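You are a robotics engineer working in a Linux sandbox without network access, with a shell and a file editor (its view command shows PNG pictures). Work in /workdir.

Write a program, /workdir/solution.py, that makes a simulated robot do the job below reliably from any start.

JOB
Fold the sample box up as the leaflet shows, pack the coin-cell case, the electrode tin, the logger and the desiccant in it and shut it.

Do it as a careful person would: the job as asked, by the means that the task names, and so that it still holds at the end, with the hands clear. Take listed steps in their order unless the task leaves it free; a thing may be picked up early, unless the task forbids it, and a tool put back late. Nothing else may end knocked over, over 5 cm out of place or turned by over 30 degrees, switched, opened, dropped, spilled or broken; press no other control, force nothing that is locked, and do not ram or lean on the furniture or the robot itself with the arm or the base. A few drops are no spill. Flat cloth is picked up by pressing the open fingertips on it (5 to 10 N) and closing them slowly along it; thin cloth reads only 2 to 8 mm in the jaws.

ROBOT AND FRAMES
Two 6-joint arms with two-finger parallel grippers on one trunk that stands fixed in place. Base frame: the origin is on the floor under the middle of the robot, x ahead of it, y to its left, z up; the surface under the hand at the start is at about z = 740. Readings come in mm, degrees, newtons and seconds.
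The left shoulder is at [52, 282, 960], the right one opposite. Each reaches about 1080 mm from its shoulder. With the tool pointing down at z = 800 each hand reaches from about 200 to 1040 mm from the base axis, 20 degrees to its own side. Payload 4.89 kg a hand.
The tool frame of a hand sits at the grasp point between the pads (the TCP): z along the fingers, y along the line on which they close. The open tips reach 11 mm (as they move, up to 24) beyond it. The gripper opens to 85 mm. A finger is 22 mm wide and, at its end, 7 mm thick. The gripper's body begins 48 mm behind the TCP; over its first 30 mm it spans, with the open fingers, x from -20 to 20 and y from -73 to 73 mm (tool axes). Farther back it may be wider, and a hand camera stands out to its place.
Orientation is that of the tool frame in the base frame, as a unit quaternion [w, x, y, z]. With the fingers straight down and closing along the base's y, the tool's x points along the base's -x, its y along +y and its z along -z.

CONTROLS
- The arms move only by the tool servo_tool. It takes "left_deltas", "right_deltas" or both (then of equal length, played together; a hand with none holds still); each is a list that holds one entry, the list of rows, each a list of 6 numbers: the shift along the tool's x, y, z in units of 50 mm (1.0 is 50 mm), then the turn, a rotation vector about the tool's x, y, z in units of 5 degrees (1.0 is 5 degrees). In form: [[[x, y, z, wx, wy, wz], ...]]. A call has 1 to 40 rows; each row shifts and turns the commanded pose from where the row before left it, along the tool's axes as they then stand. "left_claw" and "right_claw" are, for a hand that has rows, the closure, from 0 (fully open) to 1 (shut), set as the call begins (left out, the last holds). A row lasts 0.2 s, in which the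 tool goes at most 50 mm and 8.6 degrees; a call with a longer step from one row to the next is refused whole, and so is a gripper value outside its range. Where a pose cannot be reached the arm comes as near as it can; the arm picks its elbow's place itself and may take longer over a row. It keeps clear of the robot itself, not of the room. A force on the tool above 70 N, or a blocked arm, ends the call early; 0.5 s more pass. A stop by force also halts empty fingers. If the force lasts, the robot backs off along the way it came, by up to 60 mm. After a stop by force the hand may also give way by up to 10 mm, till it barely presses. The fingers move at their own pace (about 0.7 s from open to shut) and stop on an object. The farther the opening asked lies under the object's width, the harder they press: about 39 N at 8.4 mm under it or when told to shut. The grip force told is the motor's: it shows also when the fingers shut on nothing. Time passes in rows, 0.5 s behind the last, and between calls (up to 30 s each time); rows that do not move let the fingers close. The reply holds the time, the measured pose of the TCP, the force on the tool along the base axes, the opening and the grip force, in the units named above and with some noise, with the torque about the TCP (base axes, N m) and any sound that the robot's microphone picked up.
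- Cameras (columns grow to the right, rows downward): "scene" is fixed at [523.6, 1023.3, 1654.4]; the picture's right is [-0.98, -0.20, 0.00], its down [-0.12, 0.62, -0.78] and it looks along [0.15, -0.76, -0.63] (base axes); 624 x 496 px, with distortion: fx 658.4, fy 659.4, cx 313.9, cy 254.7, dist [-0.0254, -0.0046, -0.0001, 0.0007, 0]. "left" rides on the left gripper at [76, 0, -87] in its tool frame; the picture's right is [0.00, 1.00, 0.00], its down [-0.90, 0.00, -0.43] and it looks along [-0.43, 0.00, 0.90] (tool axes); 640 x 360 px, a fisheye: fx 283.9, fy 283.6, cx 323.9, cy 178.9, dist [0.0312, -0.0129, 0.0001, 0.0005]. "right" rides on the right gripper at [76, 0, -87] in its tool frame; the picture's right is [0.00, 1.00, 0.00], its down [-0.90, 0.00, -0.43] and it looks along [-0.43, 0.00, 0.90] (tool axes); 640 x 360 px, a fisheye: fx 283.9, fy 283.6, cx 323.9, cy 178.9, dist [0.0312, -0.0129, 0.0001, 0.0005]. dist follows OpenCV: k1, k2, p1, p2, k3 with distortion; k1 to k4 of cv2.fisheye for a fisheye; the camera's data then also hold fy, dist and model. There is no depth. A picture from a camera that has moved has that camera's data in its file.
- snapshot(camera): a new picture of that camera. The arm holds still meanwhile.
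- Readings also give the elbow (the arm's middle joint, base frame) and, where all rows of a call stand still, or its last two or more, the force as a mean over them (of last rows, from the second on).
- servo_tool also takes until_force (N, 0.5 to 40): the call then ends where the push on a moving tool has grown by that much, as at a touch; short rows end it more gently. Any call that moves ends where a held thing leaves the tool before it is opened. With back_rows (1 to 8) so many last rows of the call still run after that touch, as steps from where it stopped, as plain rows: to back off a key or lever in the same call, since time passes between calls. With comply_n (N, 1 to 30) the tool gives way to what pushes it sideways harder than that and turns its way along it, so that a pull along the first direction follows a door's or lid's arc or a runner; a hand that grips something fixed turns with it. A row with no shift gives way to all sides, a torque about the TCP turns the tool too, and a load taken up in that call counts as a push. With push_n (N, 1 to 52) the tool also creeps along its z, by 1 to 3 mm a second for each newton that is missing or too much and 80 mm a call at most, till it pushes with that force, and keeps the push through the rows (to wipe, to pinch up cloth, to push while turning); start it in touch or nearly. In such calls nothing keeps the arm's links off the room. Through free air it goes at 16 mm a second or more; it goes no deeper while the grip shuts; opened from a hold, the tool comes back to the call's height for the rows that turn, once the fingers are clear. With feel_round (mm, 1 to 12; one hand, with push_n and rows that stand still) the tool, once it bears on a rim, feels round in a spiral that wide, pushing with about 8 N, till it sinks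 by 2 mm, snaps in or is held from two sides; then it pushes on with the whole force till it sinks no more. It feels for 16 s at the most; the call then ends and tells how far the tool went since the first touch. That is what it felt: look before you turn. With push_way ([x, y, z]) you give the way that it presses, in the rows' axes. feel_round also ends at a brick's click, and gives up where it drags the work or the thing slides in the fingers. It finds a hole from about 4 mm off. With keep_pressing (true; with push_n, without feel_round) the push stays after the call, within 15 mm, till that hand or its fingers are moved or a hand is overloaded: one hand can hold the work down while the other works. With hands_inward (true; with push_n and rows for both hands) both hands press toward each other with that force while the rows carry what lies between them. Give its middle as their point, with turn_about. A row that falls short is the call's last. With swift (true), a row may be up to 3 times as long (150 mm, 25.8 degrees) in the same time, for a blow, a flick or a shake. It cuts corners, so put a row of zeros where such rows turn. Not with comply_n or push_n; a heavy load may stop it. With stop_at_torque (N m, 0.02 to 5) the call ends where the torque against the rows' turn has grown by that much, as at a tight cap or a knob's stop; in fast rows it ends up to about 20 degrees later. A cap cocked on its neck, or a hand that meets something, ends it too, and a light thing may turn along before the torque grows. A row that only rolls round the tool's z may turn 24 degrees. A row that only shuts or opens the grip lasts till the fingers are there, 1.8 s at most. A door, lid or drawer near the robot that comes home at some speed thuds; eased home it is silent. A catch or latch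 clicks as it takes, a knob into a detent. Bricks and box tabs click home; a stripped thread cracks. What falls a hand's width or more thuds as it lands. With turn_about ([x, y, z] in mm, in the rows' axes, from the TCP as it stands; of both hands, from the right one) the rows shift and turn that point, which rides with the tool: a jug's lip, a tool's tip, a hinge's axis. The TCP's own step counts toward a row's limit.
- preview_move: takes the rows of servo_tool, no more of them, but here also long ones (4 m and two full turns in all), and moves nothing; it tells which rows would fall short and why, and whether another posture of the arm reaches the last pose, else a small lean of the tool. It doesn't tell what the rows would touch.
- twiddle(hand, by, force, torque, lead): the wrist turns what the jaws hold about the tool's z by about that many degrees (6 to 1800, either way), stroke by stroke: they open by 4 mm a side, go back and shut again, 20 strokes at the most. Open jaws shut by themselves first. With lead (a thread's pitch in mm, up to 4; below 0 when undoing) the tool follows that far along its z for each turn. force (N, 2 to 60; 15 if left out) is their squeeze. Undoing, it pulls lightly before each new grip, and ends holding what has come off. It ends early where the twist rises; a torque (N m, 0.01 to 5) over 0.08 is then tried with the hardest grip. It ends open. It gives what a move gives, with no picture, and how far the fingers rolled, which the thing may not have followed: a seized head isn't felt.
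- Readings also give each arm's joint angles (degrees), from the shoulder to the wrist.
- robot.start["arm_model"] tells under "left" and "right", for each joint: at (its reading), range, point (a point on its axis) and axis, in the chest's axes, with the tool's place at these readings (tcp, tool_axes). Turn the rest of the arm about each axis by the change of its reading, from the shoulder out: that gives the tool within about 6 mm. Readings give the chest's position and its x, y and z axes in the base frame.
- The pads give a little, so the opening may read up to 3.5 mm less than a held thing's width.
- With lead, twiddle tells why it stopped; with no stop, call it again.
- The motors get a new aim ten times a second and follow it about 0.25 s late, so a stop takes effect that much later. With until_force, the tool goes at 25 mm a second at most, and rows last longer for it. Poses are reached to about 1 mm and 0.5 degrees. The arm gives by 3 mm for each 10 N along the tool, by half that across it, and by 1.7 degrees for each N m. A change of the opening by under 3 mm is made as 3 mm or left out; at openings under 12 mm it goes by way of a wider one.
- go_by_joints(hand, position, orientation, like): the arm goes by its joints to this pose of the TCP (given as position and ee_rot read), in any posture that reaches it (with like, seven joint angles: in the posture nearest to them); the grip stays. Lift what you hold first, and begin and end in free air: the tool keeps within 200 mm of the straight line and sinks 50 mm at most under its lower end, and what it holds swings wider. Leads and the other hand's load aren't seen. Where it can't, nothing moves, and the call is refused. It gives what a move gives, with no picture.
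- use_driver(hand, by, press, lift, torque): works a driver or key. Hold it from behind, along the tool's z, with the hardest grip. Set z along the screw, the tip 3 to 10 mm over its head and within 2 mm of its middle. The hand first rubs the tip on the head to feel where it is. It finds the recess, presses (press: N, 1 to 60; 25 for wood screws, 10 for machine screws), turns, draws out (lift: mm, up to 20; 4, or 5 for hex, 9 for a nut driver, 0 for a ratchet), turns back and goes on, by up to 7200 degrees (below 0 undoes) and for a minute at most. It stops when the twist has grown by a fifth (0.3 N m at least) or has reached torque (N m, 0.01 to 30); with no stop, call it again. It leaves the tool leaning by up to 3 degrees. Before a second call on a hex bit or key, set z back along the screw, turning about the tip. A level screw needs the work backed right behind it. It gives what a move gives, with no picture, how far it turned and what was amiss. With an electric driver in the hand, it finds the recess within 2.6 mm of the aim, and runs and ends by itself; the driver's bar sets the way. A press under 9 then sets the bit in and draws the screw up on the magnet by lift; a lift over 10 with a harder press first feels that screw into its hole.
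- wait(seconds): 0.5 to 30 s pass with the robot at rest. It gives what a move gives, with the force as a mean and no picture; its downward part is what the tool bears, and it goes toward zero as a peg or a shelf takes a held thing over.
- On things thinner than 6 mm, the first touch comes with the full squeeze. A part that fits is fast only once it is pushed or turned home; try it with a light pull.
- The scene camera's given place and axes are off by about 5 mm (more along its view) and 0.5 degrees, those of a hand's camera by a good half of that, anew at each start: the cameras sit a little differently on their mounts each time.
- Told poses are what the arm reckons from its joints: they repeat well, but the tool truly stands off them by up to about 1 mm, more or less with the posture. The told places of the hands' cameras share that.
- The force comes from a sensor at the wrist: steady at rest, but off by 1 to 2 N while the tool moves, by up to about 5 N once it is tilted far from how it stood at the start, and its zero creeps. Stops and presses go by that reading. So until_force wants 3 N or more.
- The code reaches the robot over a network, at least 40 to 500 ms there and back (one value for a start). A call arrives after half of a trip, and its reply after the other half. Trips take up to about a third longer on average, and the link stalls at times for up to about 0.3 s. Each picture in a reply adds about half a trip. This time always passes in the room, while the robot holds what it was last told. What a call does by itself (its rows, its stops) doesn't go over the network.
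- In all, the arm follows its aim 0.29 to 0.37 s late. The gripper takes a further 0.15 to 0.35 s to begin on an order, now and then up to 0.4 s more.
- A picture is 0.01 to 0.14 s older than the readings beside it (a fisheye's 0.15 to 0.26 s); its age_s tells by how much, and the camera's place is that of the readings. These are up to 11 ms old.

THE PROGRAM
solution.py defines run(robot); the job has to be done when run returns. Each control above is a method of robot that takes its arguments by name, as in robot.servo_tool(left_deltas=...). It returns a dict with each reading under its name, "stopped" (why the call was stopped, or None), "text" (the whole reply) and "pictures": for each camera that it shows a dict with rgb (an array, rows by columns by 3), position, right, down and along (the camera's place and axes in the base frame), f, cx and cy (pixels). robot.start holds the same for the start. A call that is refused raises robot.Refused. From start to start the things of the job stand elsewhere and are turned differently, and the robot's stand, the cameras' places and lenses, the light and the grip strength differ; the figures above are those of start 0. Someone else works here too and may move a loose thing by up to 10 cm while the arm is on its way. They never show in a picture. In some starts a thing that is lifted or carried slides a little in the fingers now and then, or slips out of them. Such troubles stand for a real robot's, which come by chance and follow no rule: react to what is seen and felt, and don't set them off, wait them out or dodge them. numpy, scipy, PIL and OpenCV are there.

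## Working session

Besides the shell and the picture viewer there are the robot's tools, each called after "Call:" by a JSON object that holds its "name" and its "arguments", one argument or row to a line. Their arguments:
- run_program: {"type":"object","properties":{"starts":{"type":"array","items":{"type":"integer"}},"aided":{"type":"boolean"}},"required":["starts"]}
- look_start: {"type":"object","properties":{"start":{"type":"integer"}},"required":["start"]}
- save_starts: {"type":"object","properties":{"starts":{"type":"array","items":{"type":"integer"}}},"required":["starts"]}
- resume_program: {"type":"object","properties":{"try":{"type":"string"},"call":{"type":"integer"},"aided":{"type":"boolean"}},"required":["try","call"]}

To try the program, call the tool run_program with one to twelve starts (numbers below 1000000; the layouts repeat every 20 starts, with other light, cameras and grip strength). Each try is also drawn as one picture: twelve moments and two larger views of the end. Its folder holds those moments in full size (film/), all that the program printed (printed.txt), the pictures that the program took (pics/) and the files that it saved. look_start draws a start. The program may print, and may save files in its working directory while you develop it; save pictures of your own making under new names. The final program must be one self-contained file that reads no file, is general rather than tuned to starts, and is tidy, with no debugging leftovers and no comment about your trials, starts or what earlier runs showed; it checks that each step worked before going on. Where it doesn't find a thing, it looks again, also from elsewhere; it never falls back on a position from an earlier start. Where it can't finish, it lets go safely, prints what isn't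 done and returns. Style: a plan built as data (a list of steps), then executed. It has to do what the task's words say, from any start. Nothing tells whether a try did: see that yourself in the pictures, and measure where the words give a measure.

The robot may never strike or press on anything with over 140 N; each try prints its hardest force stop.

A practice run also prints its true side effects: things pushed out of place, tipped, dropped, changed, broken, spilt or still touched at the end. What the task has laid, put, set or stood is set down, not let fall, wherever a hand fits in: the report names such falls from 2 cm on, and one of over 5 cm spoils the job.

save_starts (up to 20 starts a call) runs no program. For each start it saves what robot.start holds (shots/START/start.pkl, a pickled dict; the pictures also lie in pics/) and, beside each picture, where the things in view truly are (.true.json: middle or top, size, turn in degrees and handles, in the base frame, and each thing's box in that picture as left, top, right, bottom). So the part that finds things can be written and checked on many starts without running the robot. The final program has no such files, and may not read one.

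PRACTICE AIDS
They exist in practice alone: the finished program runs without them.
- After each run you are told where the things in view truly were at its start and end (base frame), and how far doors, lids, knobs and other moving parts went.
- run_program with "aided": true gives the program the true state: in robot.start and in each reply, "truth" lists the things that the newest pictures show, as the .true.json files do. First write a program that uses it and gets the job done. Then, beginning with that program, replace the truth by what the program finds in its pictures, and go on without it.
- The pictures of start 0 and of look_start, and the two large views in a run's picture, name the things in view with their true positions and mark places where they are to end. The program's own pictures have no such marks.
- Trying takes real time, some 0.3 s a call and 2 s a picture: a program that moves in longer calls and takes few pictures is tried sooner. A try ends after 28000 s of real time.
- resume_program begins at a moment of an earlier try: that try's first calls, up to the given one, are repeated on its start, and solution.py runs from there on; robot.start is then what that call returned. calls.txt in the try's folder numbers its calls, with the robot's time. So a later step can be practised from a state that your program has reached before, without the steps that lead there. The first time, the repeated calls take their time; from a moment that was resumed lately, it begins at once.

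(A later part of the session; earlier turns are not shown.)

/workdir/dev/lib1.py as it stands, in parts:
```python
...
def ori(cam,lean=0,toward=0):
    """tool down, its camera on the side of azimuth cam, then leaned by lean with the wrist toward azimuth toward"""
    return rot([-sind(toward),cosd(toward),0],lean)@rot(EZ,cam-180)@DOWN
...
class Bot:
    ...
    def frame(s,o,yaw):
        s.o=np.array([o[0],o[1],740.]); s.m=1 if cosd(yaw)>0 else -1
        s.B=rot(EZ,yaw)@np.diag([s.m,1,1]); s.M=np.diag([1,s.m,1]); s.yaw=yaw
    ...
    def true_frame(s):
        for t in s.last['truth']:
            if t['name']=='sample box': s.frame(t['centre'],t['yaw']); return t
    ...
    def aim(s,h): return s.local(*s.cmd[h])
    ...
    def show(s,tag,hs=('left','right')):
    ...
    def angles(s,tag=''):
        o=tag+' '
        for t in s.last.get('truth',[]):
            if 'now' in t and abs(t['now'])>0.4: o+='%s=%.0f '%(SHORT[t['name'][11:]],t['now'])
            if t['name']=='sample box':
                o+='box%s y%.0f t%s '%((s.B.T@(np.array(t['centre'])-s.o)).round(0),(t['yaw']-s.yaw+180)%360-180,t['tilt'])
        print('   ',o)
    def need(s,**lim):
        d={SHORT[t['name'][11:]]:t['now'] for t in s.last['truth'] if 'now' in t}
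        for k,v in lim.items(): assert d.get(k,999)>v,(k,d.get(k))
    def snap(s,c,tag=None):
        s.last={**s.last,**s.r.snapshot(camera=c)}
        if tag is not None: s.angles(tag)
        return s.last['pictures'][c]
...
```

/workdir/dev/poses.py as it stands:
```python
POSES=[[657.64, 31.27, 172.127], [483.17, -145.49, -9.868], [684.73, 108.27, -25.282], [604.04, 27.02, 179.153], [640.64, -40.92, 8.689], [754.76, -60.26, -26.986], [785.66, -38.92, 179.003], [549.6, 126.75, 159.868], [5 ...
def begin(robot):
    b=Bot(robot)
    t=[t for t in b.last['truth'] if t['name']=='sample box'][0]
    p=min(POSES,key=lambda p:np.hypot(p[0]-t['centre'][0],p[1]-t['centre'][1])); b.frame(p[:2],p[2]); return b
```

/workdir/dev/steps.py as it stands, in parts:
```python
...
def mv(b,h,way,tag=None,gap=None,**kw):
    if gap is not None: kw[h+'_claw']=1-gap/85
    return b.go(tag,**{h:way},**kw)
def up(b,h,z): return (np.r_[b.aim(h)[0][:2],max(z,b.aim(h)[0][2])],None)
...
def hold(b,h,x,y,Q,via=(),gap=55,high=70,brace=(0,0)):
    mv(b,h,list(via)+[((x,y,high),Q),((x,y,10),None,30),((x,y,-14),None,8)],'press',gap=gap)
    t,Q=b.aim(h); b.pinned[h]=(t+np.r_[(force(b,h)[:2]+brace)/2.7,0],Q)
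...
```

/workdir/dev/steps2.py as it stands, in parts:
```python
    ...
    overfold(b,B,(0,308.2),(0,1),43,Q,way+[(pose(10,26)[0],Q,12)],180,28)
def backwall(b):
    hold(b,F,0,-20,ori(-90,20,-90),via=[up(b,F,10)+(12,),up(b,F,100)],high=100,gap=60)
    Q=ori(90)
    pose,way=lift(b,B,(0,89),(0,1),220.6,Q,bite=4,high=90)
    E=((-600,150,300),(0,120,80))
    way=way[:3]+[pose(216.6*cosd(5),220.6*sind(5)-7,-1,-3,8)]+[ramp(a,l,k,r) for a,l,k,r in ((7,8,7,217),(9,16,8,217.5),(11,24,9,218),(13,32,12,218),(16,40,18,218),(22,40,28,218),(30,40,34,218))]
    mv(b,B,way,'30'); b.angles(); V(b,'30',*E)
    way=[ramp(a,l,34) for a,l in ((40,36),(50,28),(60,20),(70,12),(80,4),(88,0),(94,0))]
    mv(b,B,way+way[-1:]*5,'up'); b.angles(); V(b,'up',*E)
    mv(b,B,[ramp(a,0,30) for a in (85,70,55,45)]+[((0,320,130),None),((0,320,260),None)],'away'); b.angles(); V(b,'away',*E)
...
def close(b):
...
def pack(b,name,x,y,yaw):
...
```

Call:
{"name": "resume_program", "arguments": {
  "try": "027_start12",
  "call": 73,
  "aided": true
}}

```text
start 12: the program ran to its end; ended at 226 s after 16 calls; force stops 1, the hardest at 70 N; side effects: sample box is still touched; sample box lid is still touched; picture: runs/028_start12/film.png
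truly, at the start (base frame, mm): sample box middle [535.0, -12.0, 741.0], turned -1.0 degrees; coin-cell case middle [697.0, -307.0, 748.0], turned 79.0 degrees; sample box inside top [535.0, -10.0, 743.0], turned -1.0 degrees; electrode tin middle [610.0, -288.0, 749.0], turned 47.0 degrees; logger middle [853.0, 273.0, 748.0], turned 90.0 degrees; desiccant middle [751.0, 183.0, 748.0], turned 65.0 degrees; sample box right front ear middle [644.0, -128.0, 741.0], turned to -0.0 degrees (shut 90.0, open 0.0); sample box right lid wing middle [637.0, 215.0, 741.0], turned to 0.0 degrees (shut 90.0, open 0.0); sample box inner wall middle [534.0, -184.0, 741.0], turned to -0.0 degrees (shut 90.0, open 0.0); sample box lid middle [537.0, 213.0, 741.0], turned to 0.0 degrees (shut 90.0, open 0.0); sample box right back ear middle [646.0, 102.0, 741.0], turned to 0.0 degrees (shut 90.0, open 0.0); sample box wall top middle [534.0, -155.0, 741.0], turned to -0.0 degrees (shut 90.0, open 0.0); sample box back wall middle [536.0, 103.0, 741.0], turned to -0.0 degrees (shut 90.0, open 0.0); sample box lid flap middle [538.0, 318.0, 741.0], turned to 0.0 degrees (shut 90.0, open 0.0); sample box front wall middle [534.0, -126.0, 741.0], turned to -0.0 degrees (shut 90.0, open 0.0); sample box left lid wing middle [438.0, 217.0, 741.0], turned to 0.0 degrees (shut 90.0, open 0.0)
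truly, at the end (base frame, mm): sample box middle [542.0, -16.0, 741.0], turned -3.0 degrees; sample box inside top [542.0, -15.0, 743.0], turned -3.0 degrees; logger middle [853.0, 273.0, 748.0], turned 90.0 degrees; desiccant middle [751.0, 183.0, 748.0], turned 65.0 degrees; sample box lid flap middle [554.0, 245.0, 867.0], turned to 102.0 degrees (shut 90.0, open 0.0); sample box inner wall middle [538.0, -98.0, 767.0], turned to 90.2 degrees (shut 90.0, open 0.0); sample box front wall middle [538.0, -106.0, 767.0], turned to 89.4 degrees (shut 90.0, open 0.0); sample box wall top middle [538.0, -102.0, 793.0], turned to 89.0 degrees (shut 90.0, open 0.0); sample box lid middle [552.0, 191.0, 805.0], turned to 14.7 degrees (shut 90.0, open 0.0); sample box right side middle [626.0, -20.0, 767.0], turned to 89.9 degrees (shut 90.0, open 0.0); sample box left side middle [458.0, -12.0, 767.0], turned to 89.9 degrees (shut 90.0, open 0.0); sample box right lid wing middle [629.0, 179.0, 823.0], turned to 94.8 degrees (shut 90.0, open 0.0); sample box left lid wing middle [473.0, 186.0, 824.0], turned to 92.9 degrees (shut 90.0, open 0.0); sample box left back ear middle [491.0, 72.0, 767.0], turned to 90.7 degrees (shut 90.0, open 0.0); sample box right back ear middle [602.0, 71.0, 767.0], turned to 82.4 degrees (shut 90.0, open 0.0); sample box back wall middle [547.0, 97.0, 750.0], turned to 19.2 degrees (shut 90.0, open 0.0)
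truly, parts that move: sample box right front ear turns from 90 (shut) to 0 (open) degrees: -0 at the start, -0 to 89.6 on the way, 89.6 at the end; sample box right lid wing turns from 90 (shut) to 0 (open) degrees: 0 at the start, 0 to 94.9 on the way, 94.8 at the end; sample box inner wall turns from 90 (shut) to 0 (open) degrees: -0 at the start, -0 to 90.2 on the way, 90.2 at the end; sample box lid turns from 90 (shut) to 0 (open) degrees: 0 at the start, -0.2 to 14.7 on the way, 14.7 at the end; sample box right back ear turns from 90 (shut) to 0 (open) degrees: 0 at the start, 0 to 82.4 on the way, 82.4 at the end; sample box wall top turns from 90 (shut) to 0 (open) degrees: -0 at the start, -0 to 89 on the way, 89 at the end; sample box back wall turns from 90 (shut) to 0 (open) degrees: -0 at the start, -0.1 to 19.2 on the way, 19.2 at the end; sample box lid flap turns from 90 (shut) to 0 (open) degrees: 0 at the start, 0 to 172 on the way, 102 at the end
 WT=89 RFE=90 RS=90 LS=90 FL=102 LBE=91 RBE=82 LW=93 
start |l [-12.  346.   90.1] F[-0.6  0.2  0.7] |r [  2.6 -18.2   0.7] e[-1.4 -0.7 13.9] a0.0 F[-3.7 -1.9 36.7]  taken
bite |l [  0.2 321.9  -0.3] e[1.2 3.4 2.7] a0.2 F[-0.1  8.7  6.4]  stops so far: 1, the hardest at 70 N
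   edge -0.6
row 0 |l [  0.2 322.4  -0.3] e[1.2 3.9 2.7] a0.2 F[-0.4  9.5  6.3]  stops so far: 1, the hardest at 70 N
     box[-0.  1.  1.] y0 t0 FL=102 IW=90 FW=89 WT=89 RFE=90 RS=90 LS=90 LW=93 LBE=91 RBE=82 
row 1 |l [ -0.4 322.    3.8] e[ 0.8  3.5 -0.1] a0.3 F[-1.2  9.8 -0.1]  stops so far: 1, the hardest at 70 N
     box[-0.  1.  1.] y0 t0 FL=106 IW=90 FW=89 WT=89 RFE=90 RS=90 LS=90 LID=2 LW=93 LBE=91 RBE=82 BW=1 
row 2 |l [  1.3 321.5   2.8] e[ 0.4  3.7 -0.2] a0.7 F[-0.  12.2  1.6]  stops so far: 1, the hardest at 70 N
     box[-0.  1.  1.] y0 t0 FL=106 IW=90 FW=89 WT=89 RFE=90 RS=90 LS=90 LID=1 LBE=91 LW=93 RBE=82 
row 3 |l [  1.4 320.5  15.2] e[ 0.6  3.6 -0. ] a0.7 F[ 0.6 10.5  0.6]  stops so far: 1, the hardest at 70 N
     box[-0.  1.  1.] y0 t0 FL=106 IW=90 FW=89 WT=89 RFE=90 RS=90 LS=90 LID=4 LBE=91 LW=93 RBE=82 BW=1 
row 4 |l [  1.4 317.2  20.1] e[1.4 2.9 0.7] a0.4 F[1.4 8.8 0.9]  stops so far: 1, the hardest at 70 N
     box[-0.  1.  1.] y0 t0 FL=106 IW=90 FW=89 WT=89 RS=90 LS=90 LID=6 RW=95 LBE=91 LW=93 RBE=82 BW=2 
row 5 |l [  1.3 315.1  24.6] e[ 1.3  2.9 -0.1] a0.5 F[-0.3  6.4  0. ]  stops so far: 1, the hardest at 70 N
     box[-0.  1.  1.] y0 t0 FL=106 IW=90 FW=89 WT=89 RS=90 LS=90 LID=7 RW=95 LBE=91 RBE=82 LW=93 BW=3 
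row 6 |l [  0.8 311.6  30.5] e[0.8 2.3 0.2] a0.4 F[-0.2  6.1  0.5]  stops so far: 1, the hardest at 70 N
     box[-0.  1.  1.] y0 t0 FL=102 IW=90 FW=89 WT=89 RS=90 LS=90 LID=8 RW=95 LBE=91 RBE=82 LW=93 BW=4 
row 7 |l [  0.5 304.9  34.6] F[-0.2  2.3 -0.3]  stops so far: 1, the hardest at 70 N
     box[-0.  1.  1.] y0 t0 FL=102 IW=90 FW=89 WT=89 RS=90 LS=90 LID=8 RW=95 LBE=91 LW=93 RBE=82 BW=8 
row 8 |l [  0.3 295.6  40.7] F[-1.3  1.5 -1. ]  stops so far: 1, the hardest at 70 N
     box[-0.  1.  1.] y0 t0 FL=102 IW=90 FW=89 WT=89 RS=90 LS=90 LID=10 RW=95 LW=93 LBE=91 RBE=82 BW=9 
row 9 |l [  0.9 281.7  54.8] F[-1.   2.9 -0.8]  stops so far: 1, the hardest at 70 N
     box[-0.  1.  1.] y0 t0 FL=102 IW=90 FW=89 WT=89 LID=12 RS=90 LS=90 RW=95 LW=93 LBE=91 RBE=82 BW=13 
row 10 |l [  0.6 265.   77.7] F[-1.1  2.7 -1.1]  stops so far: 1, the hardest at 70 N
     box[-0.  1.  1.] y0 t0 FL=102 IW=90 FW=89 WT=89 LID=15 RS=90 LS=90 RW=95 LW=93 LBE=91 RBE=82 BW=19
```

```bash
cd /workdir; d=$(ls -d runs/* | tail -1); cut -c1-230 $d/printed.txt | sed 's/RS=90 //; s/LS=90 //; s/RFE=90 //; s/LFE=90 //; s/IW=90 //; s/WT=89 //; s/FW=89 //; s/stops so far.*//' | head -12
```

```text
     box[0. 0. 1.] y0 t0 FL=102 LBE=91 RBE=82 LW=93 
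start |l [-12.  346.   90.1] F[-0.6  0.2  0.7] |r [  2.6 -18.2   0.7] e[-1.4 -0.7 13.9] a0.0 F[-3.7 -1.9 36.7]  taken
bite |l [  0.2 321.9  -0.3] e[1.2 3.4 2.7] a0.2 F[-0.1  8.7  6.4]  
   edge -0.6
row 0 |l [  0.2 322.4  -0.3] e[1.2 3.9 2.7] a0.2 F[-0.4  9.5  6.3]  
     box[-0.  1.  1.] y0 t0 FL=102 LW=93 LBE=91 RBE=82 
row 1 |l [ -0.4 322.    3.8] e[ 0.8  3.5 -0.1] a0.3 F[-1.2  9.8 -0.1]  
     box[-0.  1.  1.] y0 t0 FL=106 LID=2 LW=93 LBE=91 RBE=82 BW=1 
row 2 |l [  1.3 321.5   2.8] e[ 0.4  3.7 -0.2] a0.7 F[-0.  12.2  1.6]  
     box[-0.  1.  1.] y0 t0 FL=106 LID=1 LBE=91 LW=93 RBE=82 
row 3 |l [  1.4 320.5  15.2] e[ 0.6  3.6 -0. ] a0.7 F[ 0.6 10.5  0.6]  
     box[-0.  1.  1.] y0 t0 FL=106 LID=4 LBE=91 LW=93 RBE=82 BW=1 
```

```bash
cd /workdir/dev; python3 - <<'E'
s=open('steps2.py').read()
s=s.replace("def backwall(b):\n    hold(","def backwall(b,held=False):\n    if not held: hold(")
s=s.replace("mv(b,B,way,'30');","mv(b,B,way[:4],'5'); b.angles(); mv(b,B,way[4:],'30',turn=4.01,step=14);")
s=s.replace("mv(b,B,way+way[-1:]*5,'up');","mv(b,B,way[:2],'50',turn=4.01); b.angles(); mv(b,B,way[2:]+way[-1:]*5,'up',turn=4.01);")
open('steps2.py','w').write(s)
E
cat > t11.py <<'E'
IT={'coin-cell case':(697,-307,79),'electrode tin':(610,-288,47),'logger':(853,273,90),'desiccant':(751,183,65)}
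def run(robot):
    b=Bot(robot); b.frame([540,-14],0); b.snap('right'); b.true_frame(); b.angles(); b.show('start'); b.pinned[F]=b.aim(F)
    backwall(b,True); b.need(BW=25)
    mv(b,F,[up(b,F,10)+(12,),up(b,F,120),((70,0,220),ori(180))],gap=70); b.snap('right','open box'); b.true_frame()
    for n in ('coin-cell case','electrode tin'): pack(b,n,*IT[n])
    mv(b,F,[((0,-250,200),None)])
    for n in ('logger','desiccant'): pack(b,n,*IT[n])
    b.true_frame(); mv(b,B,[up(b,B,260),((0,200,260),ori(90))])
    close(b); b.snap('left','end')
E
cat lib1.py steps.py steps2.py poses.py t11.py > ../solution.py
cat > /workdir/dev/pr.sh <<'E'
cd /workdir; d=$(ls -d runs/* | tail -1); cut -c1-260 $d/printed.txt | sed 's/RS=90 //; s/LS=90 //; s/RFE=90 //; s/LFE=90 //; s/IW=90 //; s/WT=89 //; s/FW=89 //; s/stops so far.*//'
E
chmod +x /workdir/dev/pr.sh
```

```text
(no output)
```

Call:
{"name": "resume_program", "arguments": {
  "try": "027_start12",
  "call": 73,
  "aided": true
}}

```text
start 12: the program ran to its end; ended at 319 s after 44 calls; force stops 0; side effects: sample box lid is still touched; picture: runs/029_start12/film.png
truly, at the start (base frame, mm): sample box middle [535.0, -12.0, 741.0], turned -1.0 degrees; coin-cell case middle [697.0, -307.0, 748.0], turned 79.0 degrees; sample box inside top [535.0, -10.0, 743.0], turned -1.0 degrees; electrode tin middle [610.0, -288.0, 749.0], turned 47.0 degrees; logger middle [853.0, 273.0, 748.0], turned 90.0 degrees; desiccant middle [751.0, 183.0, 748.0], turned 65.0 degrees; sample box right front ear middle [644.0, -128.0, 741.0], turned to -0.0 degrees (shut 90.0, open 0.0); sample box right lid wing middle [637.0, 215.0, 741.0], turned to 0.0 degrees (shut 90.0, open 0.0); sample box inner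 wall middle [534.0, -184.0, 741.0], turned to -0.0 degrees (shut 90.0, open 0.0); sample box lid middle [537.0, 213.0, 741.0], turned to 0.0 degrees (shut 90.0, open 0.0); sample box right back ear middle [646.0, 102.0, 741.0], turned to 0.0 degrees (shut 90.0, open 0.0); sample box wall top middle [534.0, -155.0, 741.0], turned to -0.0 degrees (shut 90.0, open 0.0); sample box back wall middle [536.0, 103.0, 741.0], turned to -0.0 degrees (shut 90.0, open 0.0); sample box lid flap middle [538.0, 318.0, 741.0], turned to 0.0 degrees (shut 90.0, open 0.0); sample box front wall middle [534.0, -126.0, 741.0], turned to -0.0 degrees (shut 90.0, open 0.0); sample box left lid wing middle [438.0, 217.0, 741.0], turned to 0.0 degrees (shut 90.0, open 0.0)
truly, at the end (base frame, mm): sample box middle [542.0, -22.0, 741.0], turned -3.0 degrees; coin-cell case middle [513.0, 11.0, 751.0], turned -4.0 degrees; sample box inside top [542.0, -20.0, 743.0], turned -3.0 degrees; electrode tin middle [585.0, 9.0, 752.0], turned 47.0 degrees; logger middle [512.0, -50.0, 751.0], turned 177.0 degrees; desiccant middle [579.0, -54.0, 751.0], turned -3.0 degrees; sample box lid flap middle [540.0, -66.0, 878.0], turned to 101.5 degrees (shut 90.0, open 0.0); sample box lid middle [544.0, 9.0, 845.0], turned to 59.6 degrees (shut 90.0, open 0.0); sample box left lid wing middle [465.0, -2.0, 831.0], turned to 92.8 degrees (shut 90.0, open 0.0); sample box right lid wing middle [621.0, -10.0, 831.0], turned to 94.7 degrees (shut 90.0, open 0.0); sample box wall top middle [538.0, -108.0, 793.0], turned to 88.7 degrees (shut 90.0, open 0.0); sample box front wall middle [538.0, -111.0, 767.0], turned to 89.4 degrees (shut 90.0, open 0.0); sample box inner wall middle [538.0, -104.0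, 768.0], turned to 90.5 degrees (shut 90.0, open 0.0); sample box left side middle [458.0, -18.0, 767.0], turned to 89.9 degrees (shut 90.0, open 0.0); sample box right side middle [627.0, -27.0, 767.0], turned to 89.3 degrees (shut 90.0, open 0.0); sample box back wall middle [547.0, 71.0, 767.0], turned to 81.6 degrees (shut 90.0, open 0.0)
truly, parts that move: sample box right front ear turns from 90 (shut) to 0 (open) degrees: -0 at the start, -0 to -0 on the way, -0 at the end; sample box right lid wing turns from 90 (shut) to 0 (open) degrees: 0 at the start, 0 to 94.9 on the way, 94.7 at the end; sample box inner wall turns from 90 (shut) to 0 (open) degrees: -0 at the start, -0 to 90.5 on the way, 90.5 at the end; sample box lid turns from 90 (shut) to 0 (open) degrees: 0 at the start, -0.5 to 90.7 on the way, 59.6 at the end; sample box right back ear turns from 90 (shut) to 0 (open) degrees: 0 at the start, 0 to 89.5 on the way, 83.7 at the end; sample box wall top turns from 90 (shut) to 0 (open) degrees: -0 at the start, -0 to 89 on the way, 88.7 at the end; sample box back wall turns from 90 (shut) to 0 (open) degrees: -0 at the start, -0 to 88 on the way, 81.6 at the end; sample box lid flap turns from 90 (shut) to 0 (open) degrees: 0 at the start, 0 to 105.7 on the way, 101.5 at the end
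rdest at 70 N
36.0 33.2
set |l [ 39.2 -29.8   7.5] e[1.2 0.2 1. ] a0.5 F[-0.3 -0.3 -0.2]  stops so far: 1, the hardest at 70 N
free |l [ 38.8 -29.4 131.2] e[0.8 0.6 1.2] a0.4 F[-0.2  0.8 -0.6]  stops so far: 1, the hardest at 70 N
     box[0. 0. 1.] y0 t0 WT=89 RS=89 IW=90 FW=89 LFE=90 RBE=84 LS=90 LBE=91 BW=31 RW=95 
[('coin-cell case', array([-31.,  30.,  11.])), ('electrode tin', array([41., 32., 12.])), ('logger', array([-28., -31.,  11.])), ('desiccant', array([ 39., -30.,  11.]))]
hold |r [ -3.  -94.9  47.9] e[-3.   0.1  0.9] a0.5 F[ 0.2 -0.5  1.4]  stops so far: 1, the hardest at 70 N
up |l [  0.6 100.5 199.2] F[-0.4  0.3 -0.5]  stops so far: 1, the hardest at 70 N
     box[ 0. -6.  1.] y0 t0 WT=89 FL=102 FW=90 IW=90 LFE=90 LID=7 LW=93 RW=95 LS=90 RS=89 
lid 50 |l [  0.8  -3.3 142.6] F[0.1 0.2 0.2]  stops so far: 1, the hardest at 70 N
     box[ 0. -6.  1.] y0 t0 WT=89 FW=90 IW=90 FL=102 LID=47 LFE=90 RW=95 LW=93 LS=90 RS=89 
lid 65 |l [  1.1 -16.7 110.3] e[1.1 0.6 1.4] a0.4 F[0.3 0.  0.8]  stops so far: 1, the hardest at 70 N
     box[ 0. -6.  1.] y0 t0 WT=89 FW=90 IW=90 LID=62 FL=102 LFE=90 RW=95 LW=93 LS=90 RS=89 
lid 74 |l [  0.6 -15.6  88.5] F[-0.3 -0.4  1.3]  stops so far: 1, the hardest at 70 N
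     box[ 0. -6.  1.] y0 t0 WT=89 FL=102 LID=72 FW=90 IW=90 LFE=90 RW=95 LW=93 LS=90 RS=89 
lid 78 |l [  0.6 -16.8  80.6] e[0.6 0.3 1.6] a0.4 F[-0.4 -0.3  1.8]  stops so far: 1, the hardest at 70 N
     box[ 0. -6.  1.] y0 t0 WT=89 FL=102 LID=76 FW=90 IW=90 LFE=90 LW=93 RW=95 LS=90 RS=89 
lid 82 |l [  0.7 -18.5  72.2] e[0.7 0.2 1.4] a0.4 F[-0.2 -0.5  1.9]  stops so far: 1, the hardest at 70 N
     box[ 0. -6.  1.] y0 t0 WT=89 FL=102 LID=80 FW=90 IW=90 LFE=90 RW=95 LW=93 LS=90 RS=89 
lid 86 |l [  0.6 -19.5  63.9] e[0.6 0.1 1.4] a0.4 F[ 0.5 -0.8  0.8]  stops so far: 1, the hardest at 70 N
     box[ 0. -6.  1.] y0 t0 WT=89 LID=84 FL=102 FW=90 IW=90 LFE=90 LW=93 RW=95 LS=90 RS=89 
lid 90 |l [  1.5 -20.   55.5] e[ 1.5 -0.   1.4] a0.4 F[-0.9  0.7  1.2]  stops so far: 1, the hardest at 70 N
     box[ 0. -6.  1.] y0 t0 WT=89 LID=89 FL=102 FW=90 IW=90 LFE=90 RW=95 LW=93 RS=89 LS=90 
lid 92 |l [  1.2 -19.9  51.9] e[1.2 0.1 2. ] a0.4 F[ 0.2 -0.1  0.9]  stops so far: 1, the hardest at 70 N
     box[ 0. -6.  1.] y0 t0 WT=89 LID=91 FW=90 IW=90 FL=102 LFE=90 RW=95 LW=93 RS=89 LS=90 
     box[ 0. -6.  1.] y0 t0 FL=102 LID=60 LW=93 RW=95 WT=89 FW=89 IW=90 LFE=90 LS=90 RS=89 
    end box[ 0. -6.  1.] y0 t0 FL=102 LID=60 LW=93 RW=95 WT=89 FW=89 IW=90 LFE=90 LS=90 RS=89
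```

```bash
/workdir/dev/pr.sh | head -48
```

```text
     box[0. 0. 1.] y0 t0 FL=102 LBE=91 RBE=82 LW=93 RW=95 
start |l [-12.  346.   90.1] F[-0.6  0.2  0.7] |r [  2.6 -18.2   0.7] e[-1.4 -0.7 13.9] a0.0 F[-3.7 -1.9 36.7]  taken
bite |l [  0.2 321.9  -0.3] e[1.2 3.4 2.7] a0.2 F[-0.1  8.7  6.4]  
   edge -0.6
5 |l [  1.4 320.5  15. ] e[ 0.6  3.6 -0.3] a0.8 F[-0.  12.3  0.3]  
     box[-0.  1.  1.] y0 t0 FL=106 LID=5 RW=95 LBE=91 LW=93 RBE=82 BW=1 
30 |l [  0.3 264.3  77.7] F[-0.5  2.3 -0.8]  
     box[-0.  1.  1.] y0 t0 FL=102 LID=14 RW=95 LW=93 LBE=91 RBE=82 BW=20 
50 |l [  0.8 225.  135.8] F[-0.7  0.9 -0.5]  
     box[-0.  1.  1.] y0 t0 FL=102 LID=14 RS=89 RW=95 LW=93 LBE=91 RBE=85 BW=40 
up |l [  1.4  84.8 188.3] e[1.4 0.2 0.8] a0.3 F[-0.4  0.2  0.1]  
     box[-0.  1.  1.] y0 t0 FL=102 LID=10 RS=89 RW=95 LW=93 BW=88 RBE=90 LBE=91 
away |l [  0.4 320.6 259.4] F[-0.3 -1.3 -0.2]  
     box[-0.  1.  1.] y0 t0 RS=89 LBE=91 RBE=84 BW=31 FL=102 LID=-0 RW=95 LW=93 
    open box box[-0.  1.  1.] y0 t0 FL=102 RS=89 RBE=84 RW=95 LID=-0 LW=93 LBE=91 
at |r [ 166.5 -283.4    6.4] e[-3.5 -0.9  2.4] a0.6 F[ 0.6  0.2 -0.7]  
grip |r [ 166.5 -283.4    6.7] e[-3.5 -0.9  2.7] a0.5 F[ 0.1  0.1 -1.1]  
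51.2 33.4
set |r [-32.4  30.3   9.5] e[-3.4  0.3  3. ] a0.3 F[-1.8 -2.7  9.8]  
free |r [-32.3  30.3 129.4] e[-3.3  0.3 -0.6] a0.6 F[ 0.2 -0.4 -1.4]  
     box[0. 0. 1.] y0 t0 LBE=91 BW=31 RBE=84 FL=102 RS=89 LW=93 
[('coin-cell case', array([-31.,  30.,  11.])), ('electrode tin', array([  82., -268.,    9.])), ('logger', array([295., 305.,   8.])), ('desiccant', array([198., 210.,   8.]))]
at |r [  78.6 -269.1    5.9] e[-3.6 -1.1  1.9] a0.7 F[ 0.4 -0.1 -0.5]  
grip |r [  78.6 -269.1    6. ] e[-3.6 -1.   2. ] a0.6 F[ 0.2 -0.5 -0.3]  
52.9 33.1
set |r [38.1 29.9  9. ] e[-2.4 -0.1  2.5] a0.7 F[1.1 1.1 4.1]  
free |r [ 36.9  30.4 129.4] e[-3.6  0.4 -0.6] a0.6 F[-0.3 -0.3 -1.2]  
     box[0. 0. 1.] y0 t0 RS=89 RBE=84 BW=31 LBE=91 FL=102 RW=95 
[('coin-cell case', array([-31.,  30.,  11.])), ('electrode tin', array([41., 30., 12.])), ('logger', array([295., 305.,   8.])), ('desiccant', array([198., 210.,   8.]))]
at |l [296.  305.6   2.7] e[ 0.6  0.8 -1.3] a0.4 F[ 0.1 -0.5  1.2]  
grip |l [296.  305.5   2.8] F[-0.2 -0.5  1.2]  
34.0 27.1
set |l [-29.1 -30.8   7.8] e[ 0.9 -0.8  1.3] a0.5 F[-0.3  0.1  0.2]  
free |l [-28.8 -30.4 131.3] e[ 1.2 -0.4  1.3] a0.5 F[-0.5 -0.5 -0.4]  
     box[0. 0. 1.] y0 t0 RS=89 LBE=91 RBE=84 BW=31 LW=93 
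[('coin-cell case', array([-31.,  30.,  11.])), ('electrode tin', array([41., 30., 12.])), ('logger', array([-28., -31.,  11.])), ('desiccant', array([198., 210.,   8.]))]
at |l [198.4 209.7   3.4] F[ 0.2 -0.2  0.5]  
grip |l [198.4 209.7   3.5] F[0.3 0.  0.8]  
36.0 33.2
set |l [ 39.2 -29.8   7.5] e[1.2 0.2 1. ] a0.5 F[-0.3 -0.3 -0.2]  
free |l [ 38.8 -29.4 131.2] e[0.8 0.6 1.2] a0.4 F[-0.2  0.8 -0.6]  
     box[0. 0. 1.] y0 t0 RS=89 RBE=84 LBE=91 BW=31 RW=95 
[('coin-cell case', array([-31.,  30.,  11.])), ('electrode tin', array([41., 32., 12.])), ('logger', array([-28., -31.,  11.])), ('desiccant', array([ 39., -30.,  11.]))]
hold |r [ -3.  -94.9  47.9] e[-3.   0.1  0.9] a0.5 F[ 0.2 -0.5  1.4]  
up |l [  0.6 100.5 199.2] F[-0.4  0.3 -0.5]  
     box[ 0. -6.  1.] y0 t0 FL=102 FW=90 LID=7 LW=93 RW=95 RS=89 
lid 50 |l [  0.8  -3.3 142.6] F[0.1 0.2 0.2]  
     box[ 0. -6.  1.] y0 t0 FW=90 FL=102 LID=47 RW=95 LW=93 RS=89 
```

View /workdir/runs/029_start12/film.png

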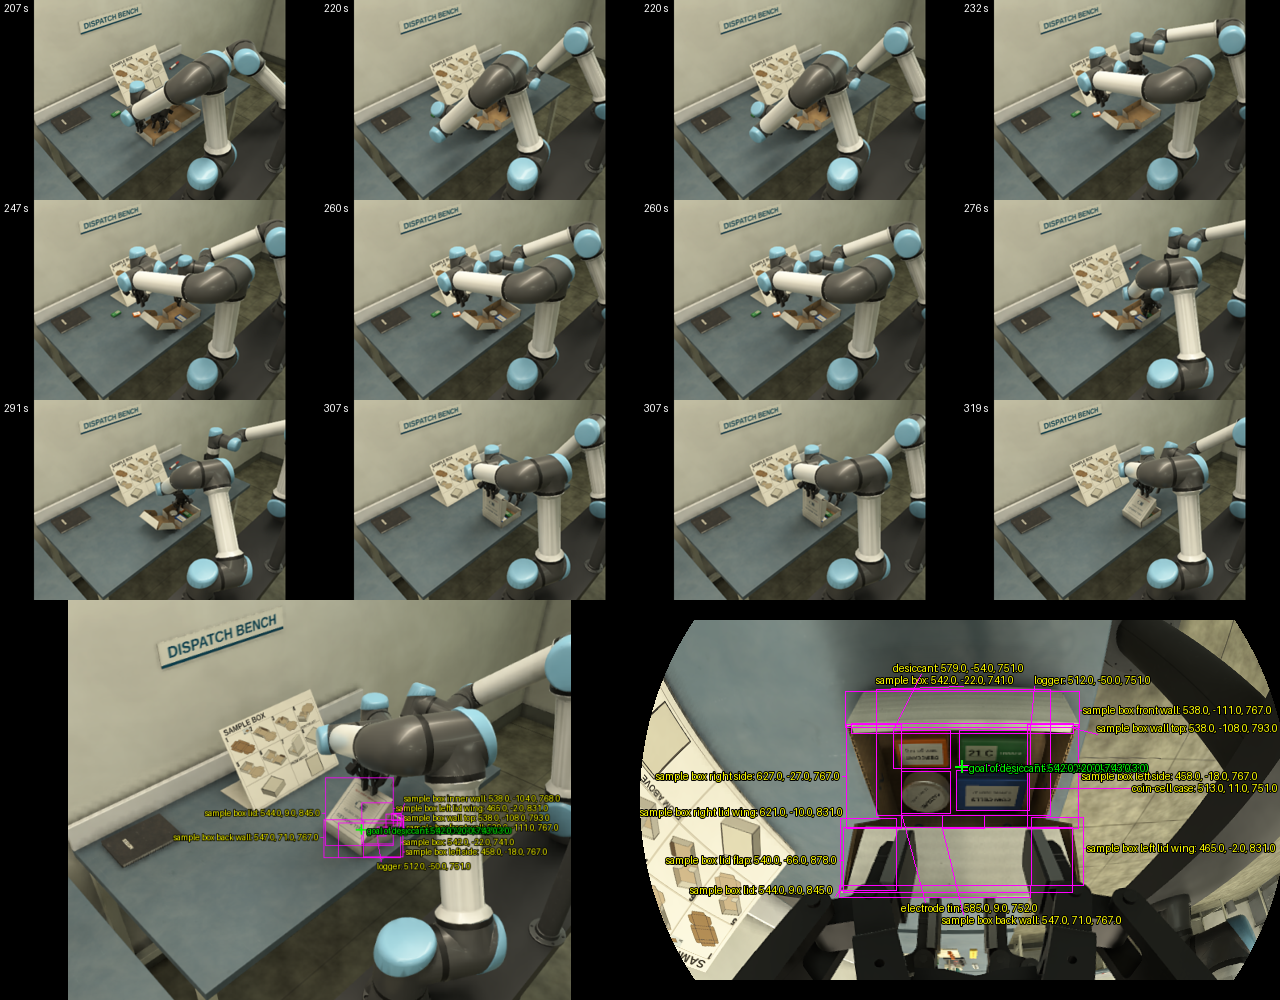

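```bash
cd /workdir; tail -24 runs/029_start12/calls.txt | tr '\n' ';'; ls runs/029_start12/pics | grep png; python3 -c "
import cv2,numpy as np,glob
f=sorted(glob.glob('runs/029_start12/pics/*.png'))[-6:]
a=[cv2.imread(n) for n in f]
cv2.imwrite('pics/a.png',np.vstack([np.hstack(a[:2]),np.hstack(a[2:4]),np.hstack(a[4:])]))"
```

```text
94 266.9 s servo_tool;95 269.1 s servo_tool;96 276.1 s servo_tool;97 278.9 s servo_tool;98 279.0 s snapshot;99 283.6 s servo_tool;100 286.2 s servo_tool;101 291.3 s servo_tool;102 294.1 s servo_tool;103 294.2 s snapshot;104 297.8 s servo_tool;105 302.6 s servo_tool;106 306.8 s servo_tool;107 308.5 s servo_tool;108 309.7 s servo_tool;109 310.8 s servo_tool;110 311.8 s servo_tool;111 312.7 s servo_tool;112 313.7 s servo_tool;113 314.9 s servo_tool;114 315.8 s servo_tool;115 317.2 s servo_tool;116 318.6 s servo_tool;117 318.7 s snapshot;104_right.png
114_right.png
120_right.png
126_right.png
133_left.png
139_left.png
154_left.png
```

View /workdir/pics/a.png

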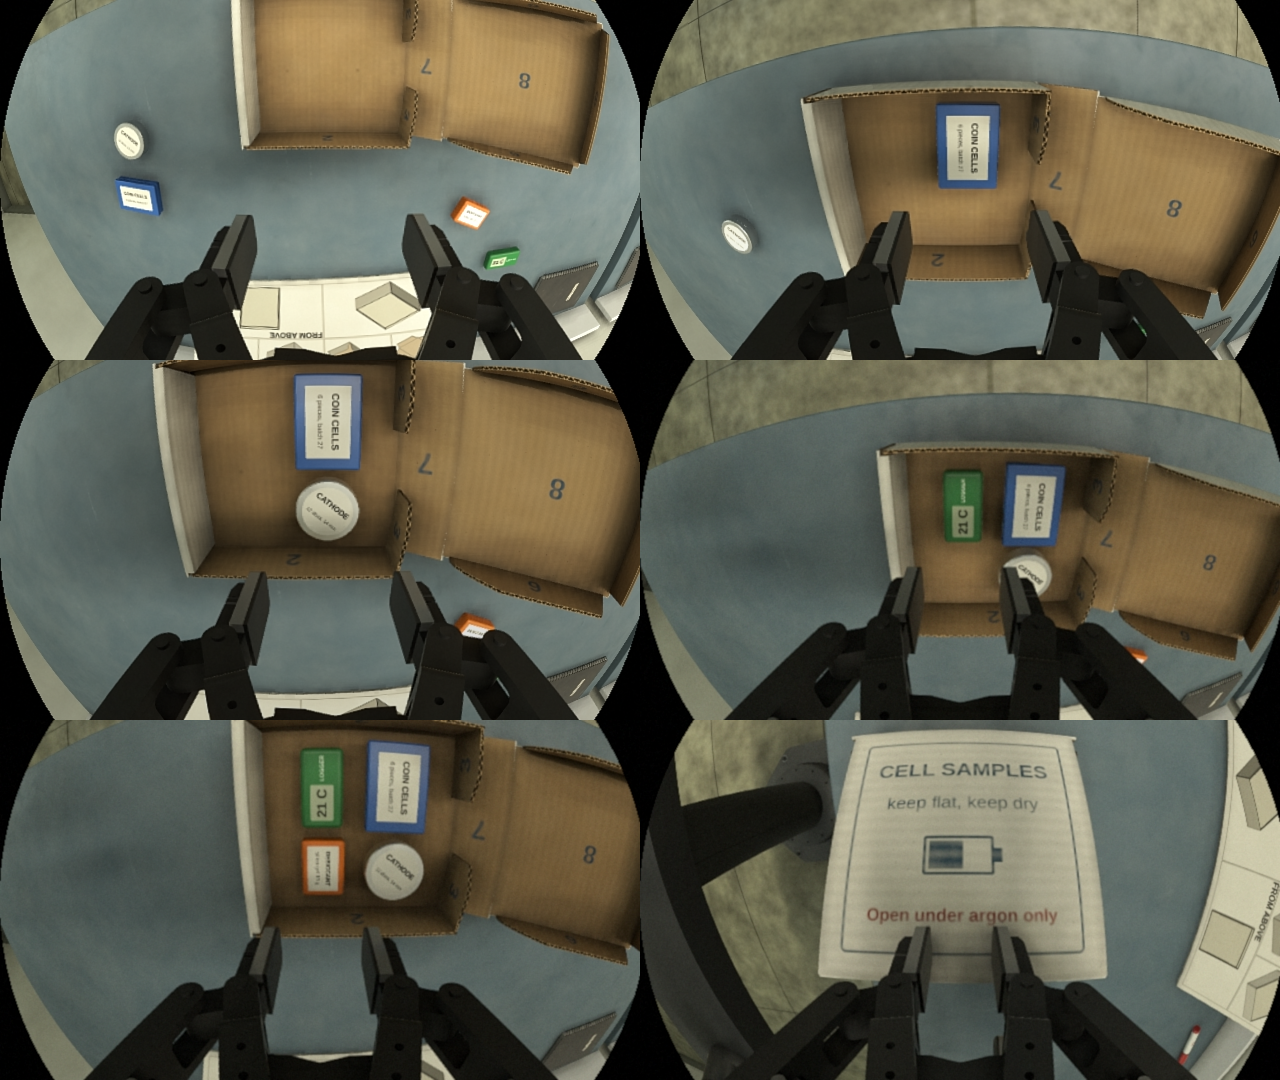

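```bash
cd /workdir/dev; cat > t12.py <<'E'
def run(robot):
    b=Bot(robot); b.frame([542,-22],-3); b.snap('left'); b.true_frame(); b.angles(); b.show('start'); b.snap('scene','scene')
    t,Q=b.aim(B)
    for d in ((0,-3,0),(0,-6,0),(0,-6,-3),(0,-8,-6),(0,-8,-9),(0,-8,-13),(0,-8,-17)):
        r=mv(b,B,[(t+d,Q)]*2,str(d)); b.snap('scene','')
        if r['stopped']: break
    b.snap('left'); b.snap('right')
    mv(b,B,[(t+(0,-8,15),Q,4)],'off'); b.snap('scene','')
E
cat lib1.py steps.py steps2.py poses.py t12.py > ../solution.py
```

```text
(no output)
```

Call:
{"name": "resume_program", "arguments": {
  "try": "029_start12",
  "call": 114,
  "aided": true
}}

```text
start 12: the program ran to its end; ended at 330 s after 21 calls; force stops 0; side effects: sample box roll is still touched; sample box lid is still touched; picture: runs/030_start12/film.png
truly, at the start (base frame, mm): sample box middle [535.0, -12.0, 741.0], turned -1.0 degrees; coin-cell case middle [697.0, -307.0, 748.0], turned 79.0 degrees; sample box inside top [535.0, -10.0, 743.0], turned -1.0 degrees; electrode tin middle [610.0, -288.0, 749.0], turned 47.0 degrees; logger middle [853.0, 273.0, 748.0], turned 90.0 degrees; desiccant middle [751.0, 183.0, 748.0], turned 65.0 degrees; sample box right front ear middle [644.0, -128.0, 741.0], turned to -0.0 degrees (shut 90.0, open 0.0); sample box right lid wing middle [637.0, 215.0, 741.0], turned to 0.0 degrees (shut 90.0, open 0.0); sample box inner wall middle [534.0, -184.0, 741.0], turned to -0.0 degrees (shut 90.0, open 0.0); sample box lid middle [537.0, 213.0, 741.0], turned to 0.0 degrees (shut 90.0, open 0.0); sample box right back ear middle [646.0, 102.0, 741.0], turned to 0.0 degrees (shut 90.0, open 0.0); sample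 box wall top middle [534.0, -155.0, 741.0], turned to -0.0 degrees (shut 90.0, open 0.0); sample box back wall middle [536.0, 103.0, 741.0], turned to -0.0 degrees (shut 90.0, open 0.0); sample box lid flap middle [538.0, 318.0, 741.0], turned to 0.0 degrees (shut 90.0, open 0.0); sample box front wall middle [534.0, -126.0, 741.0], turned to -0.0 degrees (shut 90.0, open 0.0); sample box left lid wing middle [438.0, 217.0, 741.0], turned to 0.0 degrees (shut 90.0, open 0.0)
truly, at the end (base frame, mm): sample box inside top [543.0, -20.0, 743.0], turned -3.0 degrees; sample box wall top middle [538.0, -108.0, 793.0], turned to 88.7 degrees (shut 90.0, open 0.0); sample box lid flap middle [539.0, -96.0, 788.0], turned to 101.6 degrees (shut 90.0, open 0.0); sample box lid middle [543.0, -15.0, 801.0], turned to 86.5 degrees (shut 90.0, open 0.0); sample box front wall middle [538.0, -111.0, 767.0], turned to 89.5 degrees (shut 90.0, open 0.0); sample box inner wall middle [538.0, -104.0, 768.0], turned to 90.5 degrees (shut 90.0, open 0.0); sample box right lid wing middle [620.0, -24.0, 781.0], turned to 94.8 degrees (shut 90.0, open 0.0); sample box left lid wing middle [464.0, -16.0, 781.0], turned to 92.6 degrees (shut 90.0, open 0.0); sample box left side middle [459.0, -17.0, 767.0], turned to 89.9 degrees (shut 90.0, open 0.0); sample box right side middle [627.0, -26.0, 767.0], turned to 89.5 degrees (shut 90.0, open 0.0); sample box back wall middle [547.0, 68.0, 767.0], turned to 87.9 degrees (shut 90.0, open 0.0); leaflet middle [960.0, -38.0, 873.0], turned -89.0 degrees
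truly, parts that move: sample box right front ear turns from 90 (shut) to 0 (open) degrees: -0 at the start, -0 to -0 on the way, -0 at the end; sample box right lid wing turns from 90 (shut) to 0 (open) degrees: 0 at the start, 0 to 94.9 on the way, 94.8 at the end; sample box inner wall turns from 90 (shut) to 0 (open) degrees: -0 at the start, -0 to 90.5 on the way, 90.5 at the end; sample box lid turns from 90 (shut) to 0 (open) degrees: 0 at the start, -0.5 to 92.1 on the way, 86.5 at the end; sample box right back ear turns from 90 (shut) to 0 (open) degrees: 0 at the start, 0 to 90.2 on the way, 90.2 at the end; sample box wall top turns from 90 (shut) to 0 (open) degrees: -0 at the start, -0 to 89 on the way, 88.7 at the end; sample box back wall turns from 90 (shut) to 0 (open) degrees: -0 at the start, -0 to 90.6 on the way, 87.9 at the end; sample box lid flap turns from 90 (shut) to 0 (open) degrees: 0 at the start, 0 to 105.7 on the way, 101.6 at the end
     box[0. 0. 1.] y0 t0 WT=89 LID=91 FW=90 IW=90 FL=102 RW=95 LW=93 RS=89 LS=90 BW=90 RBE=90 LBE=91 
start |l [  1.3 -14.1  50.9] F[0.6 0.1 1.5] |r [ -3.2 -89.6  49.5] e[-0.4 -0.9  2.4] a0.0 F[-1.1 -2.4  6.4]  taken
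    scene box[0. 0. 1.] y0 t0 WT=89 LID=91 IW=90 FL=102 RW=95 LW=93 RS=89 LS=90 BW=90 RBE=90 LBE=91 
(0, -3, 0) |l [  1.3 -16.7  51. ] F[0.2 1.2 1.2]  stops so far: 1, the hardest at 70 N
     box[0. 0. 1.] y0 t0 WT=89 LID=91 FW=90 IW=90 FL=102 RW=95 LW=93 RS=89 LS=90 BW=90 RBE=90 LBE=91 
(0, -6, 0) |l [  1.5 -20.1  50.3] F[-0.3  0.4  0.5]  stops so far: 1, the hardest at 70 N
     box[0. 0. 1.] y0 t0 WT=89 LID=91 IW=90 FL=102 RW=95 LW=93 RS=89 LS=90 BW=90 RBE=90 LBE=91 
(0, -6, -3) |l [  1.6 -20.1  49.2] F[0.  1.  3.7]  stops so far: 1, the hardest at 70 N
     box[0. 0. 1.] y0 t0 WT=89 LID=92 IW=90 FL=102 RW=95 LW=93 RS=90 LS=90 BW=90 RBE=90 LBE=91 
(0, -8, -6) |l [  1.5 -20.8  48.8] e[0.3 1.2 3.9] a0.4 F[-0.4  6.  10.4]  stops so far: 1, the hardest at 70 N
     box[0. 0. 1.] y0 t0 WT=89 LID=92 IW=90 FL=102 RW=95 LW=93 RS=90 LS=90 BW=90 RBE=90 LBE=91 
(0, -8, -9) |l [  1.8 -21.2  48.6] e[0.6 0.9 6.7] a0.4 F[-1.3  4.9 14.7]  stops so far: 1, the hardest at 70 N
     box[0. 0. 1.] y0 t0 WT=89 LID=92 FW=90 IW=90 FL=102 RW=95 LW=93 RS=90 LS=90 BW=90 RBE=90 LBE=91 
(0, -8, -13) |l [  2.4 -21.1  48.3] e[ 1.1  1.  10.4] a0.4 F[-2.4  5.9 23.1]  stops so far: 1, the hardest at 70 N
     box[0. 0. 1.] y0 t0 WT=89 LID=92 IW=90 FL=102 RW=95 LW=93 RS=90 LS=90 BW=91 RBE=90 LBE=91 
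(0, -8, -17) |l [  2.4 -21.1  48.1] e[ 1.2  1.  14.2] a0.5 F[-5.7  7.9 32.3]  stops so far: 1, the hardest at 70 N
     box[0. 0. 1.] y0 t0 WT=89 LID=92 FW=90 IW=90 FL=103 RW=95 LW=93 RS=90 LS=90 BW=91 RBE=90 LBE=92 
(let go) |l [  1.  -22.4  57.5] F[-0.4 -0.1  0.2] |r [ -3.3 -90.1  49.7] F[ 0.1 -1.6  1.1] stopped in row 7 (left hand): the held thing left the tool; the commanded pose is now the measured one stops so far: 1, the hardest at 70 N
off |l [  0.6 -21.2  65.8] F[-0.6  0.2  0.2]  stops so far: 1, the hardest at 70 N
     box[0. 0. 1.] y0 t0 WT=89 FL=102 LID=86 FW=90 IW=90 RW=95 LW=93 LS=90 RS=90 BW=88
```

```bash
/workdir/dev/pr.sh | head -5
```

```text
     box[0. 0. 1.] y0 t0 LID=91 FW=90 FL=102 RW=95 LW=93 RS=89 BW=90 RBE=90 LBE=91 
start |l [  1.3 -14.1  50.9] F[0.6 0.1 1.5] |r [ -3.2 -89.6  49.5] e[-0.4 -0.9  2.4] a0.0 F[-1.1 -2.4  6.4]  taken
    scene box[0. 0. 1.] y0 t0 LID=91 FL=102 RW=95 LW=93 RS=89 BW=90 RBE=90 LBE=91 
(0, -3, 0) |l [  1.3 -16.7  51. ] F[0.2 1.2 1.2]  
     box[0. 0. 1.] y0 t0 LID=91 FW=90 FL=102 RW=95 LW=93 RS=89 BW=90 RBE=90 LBE=91 
```

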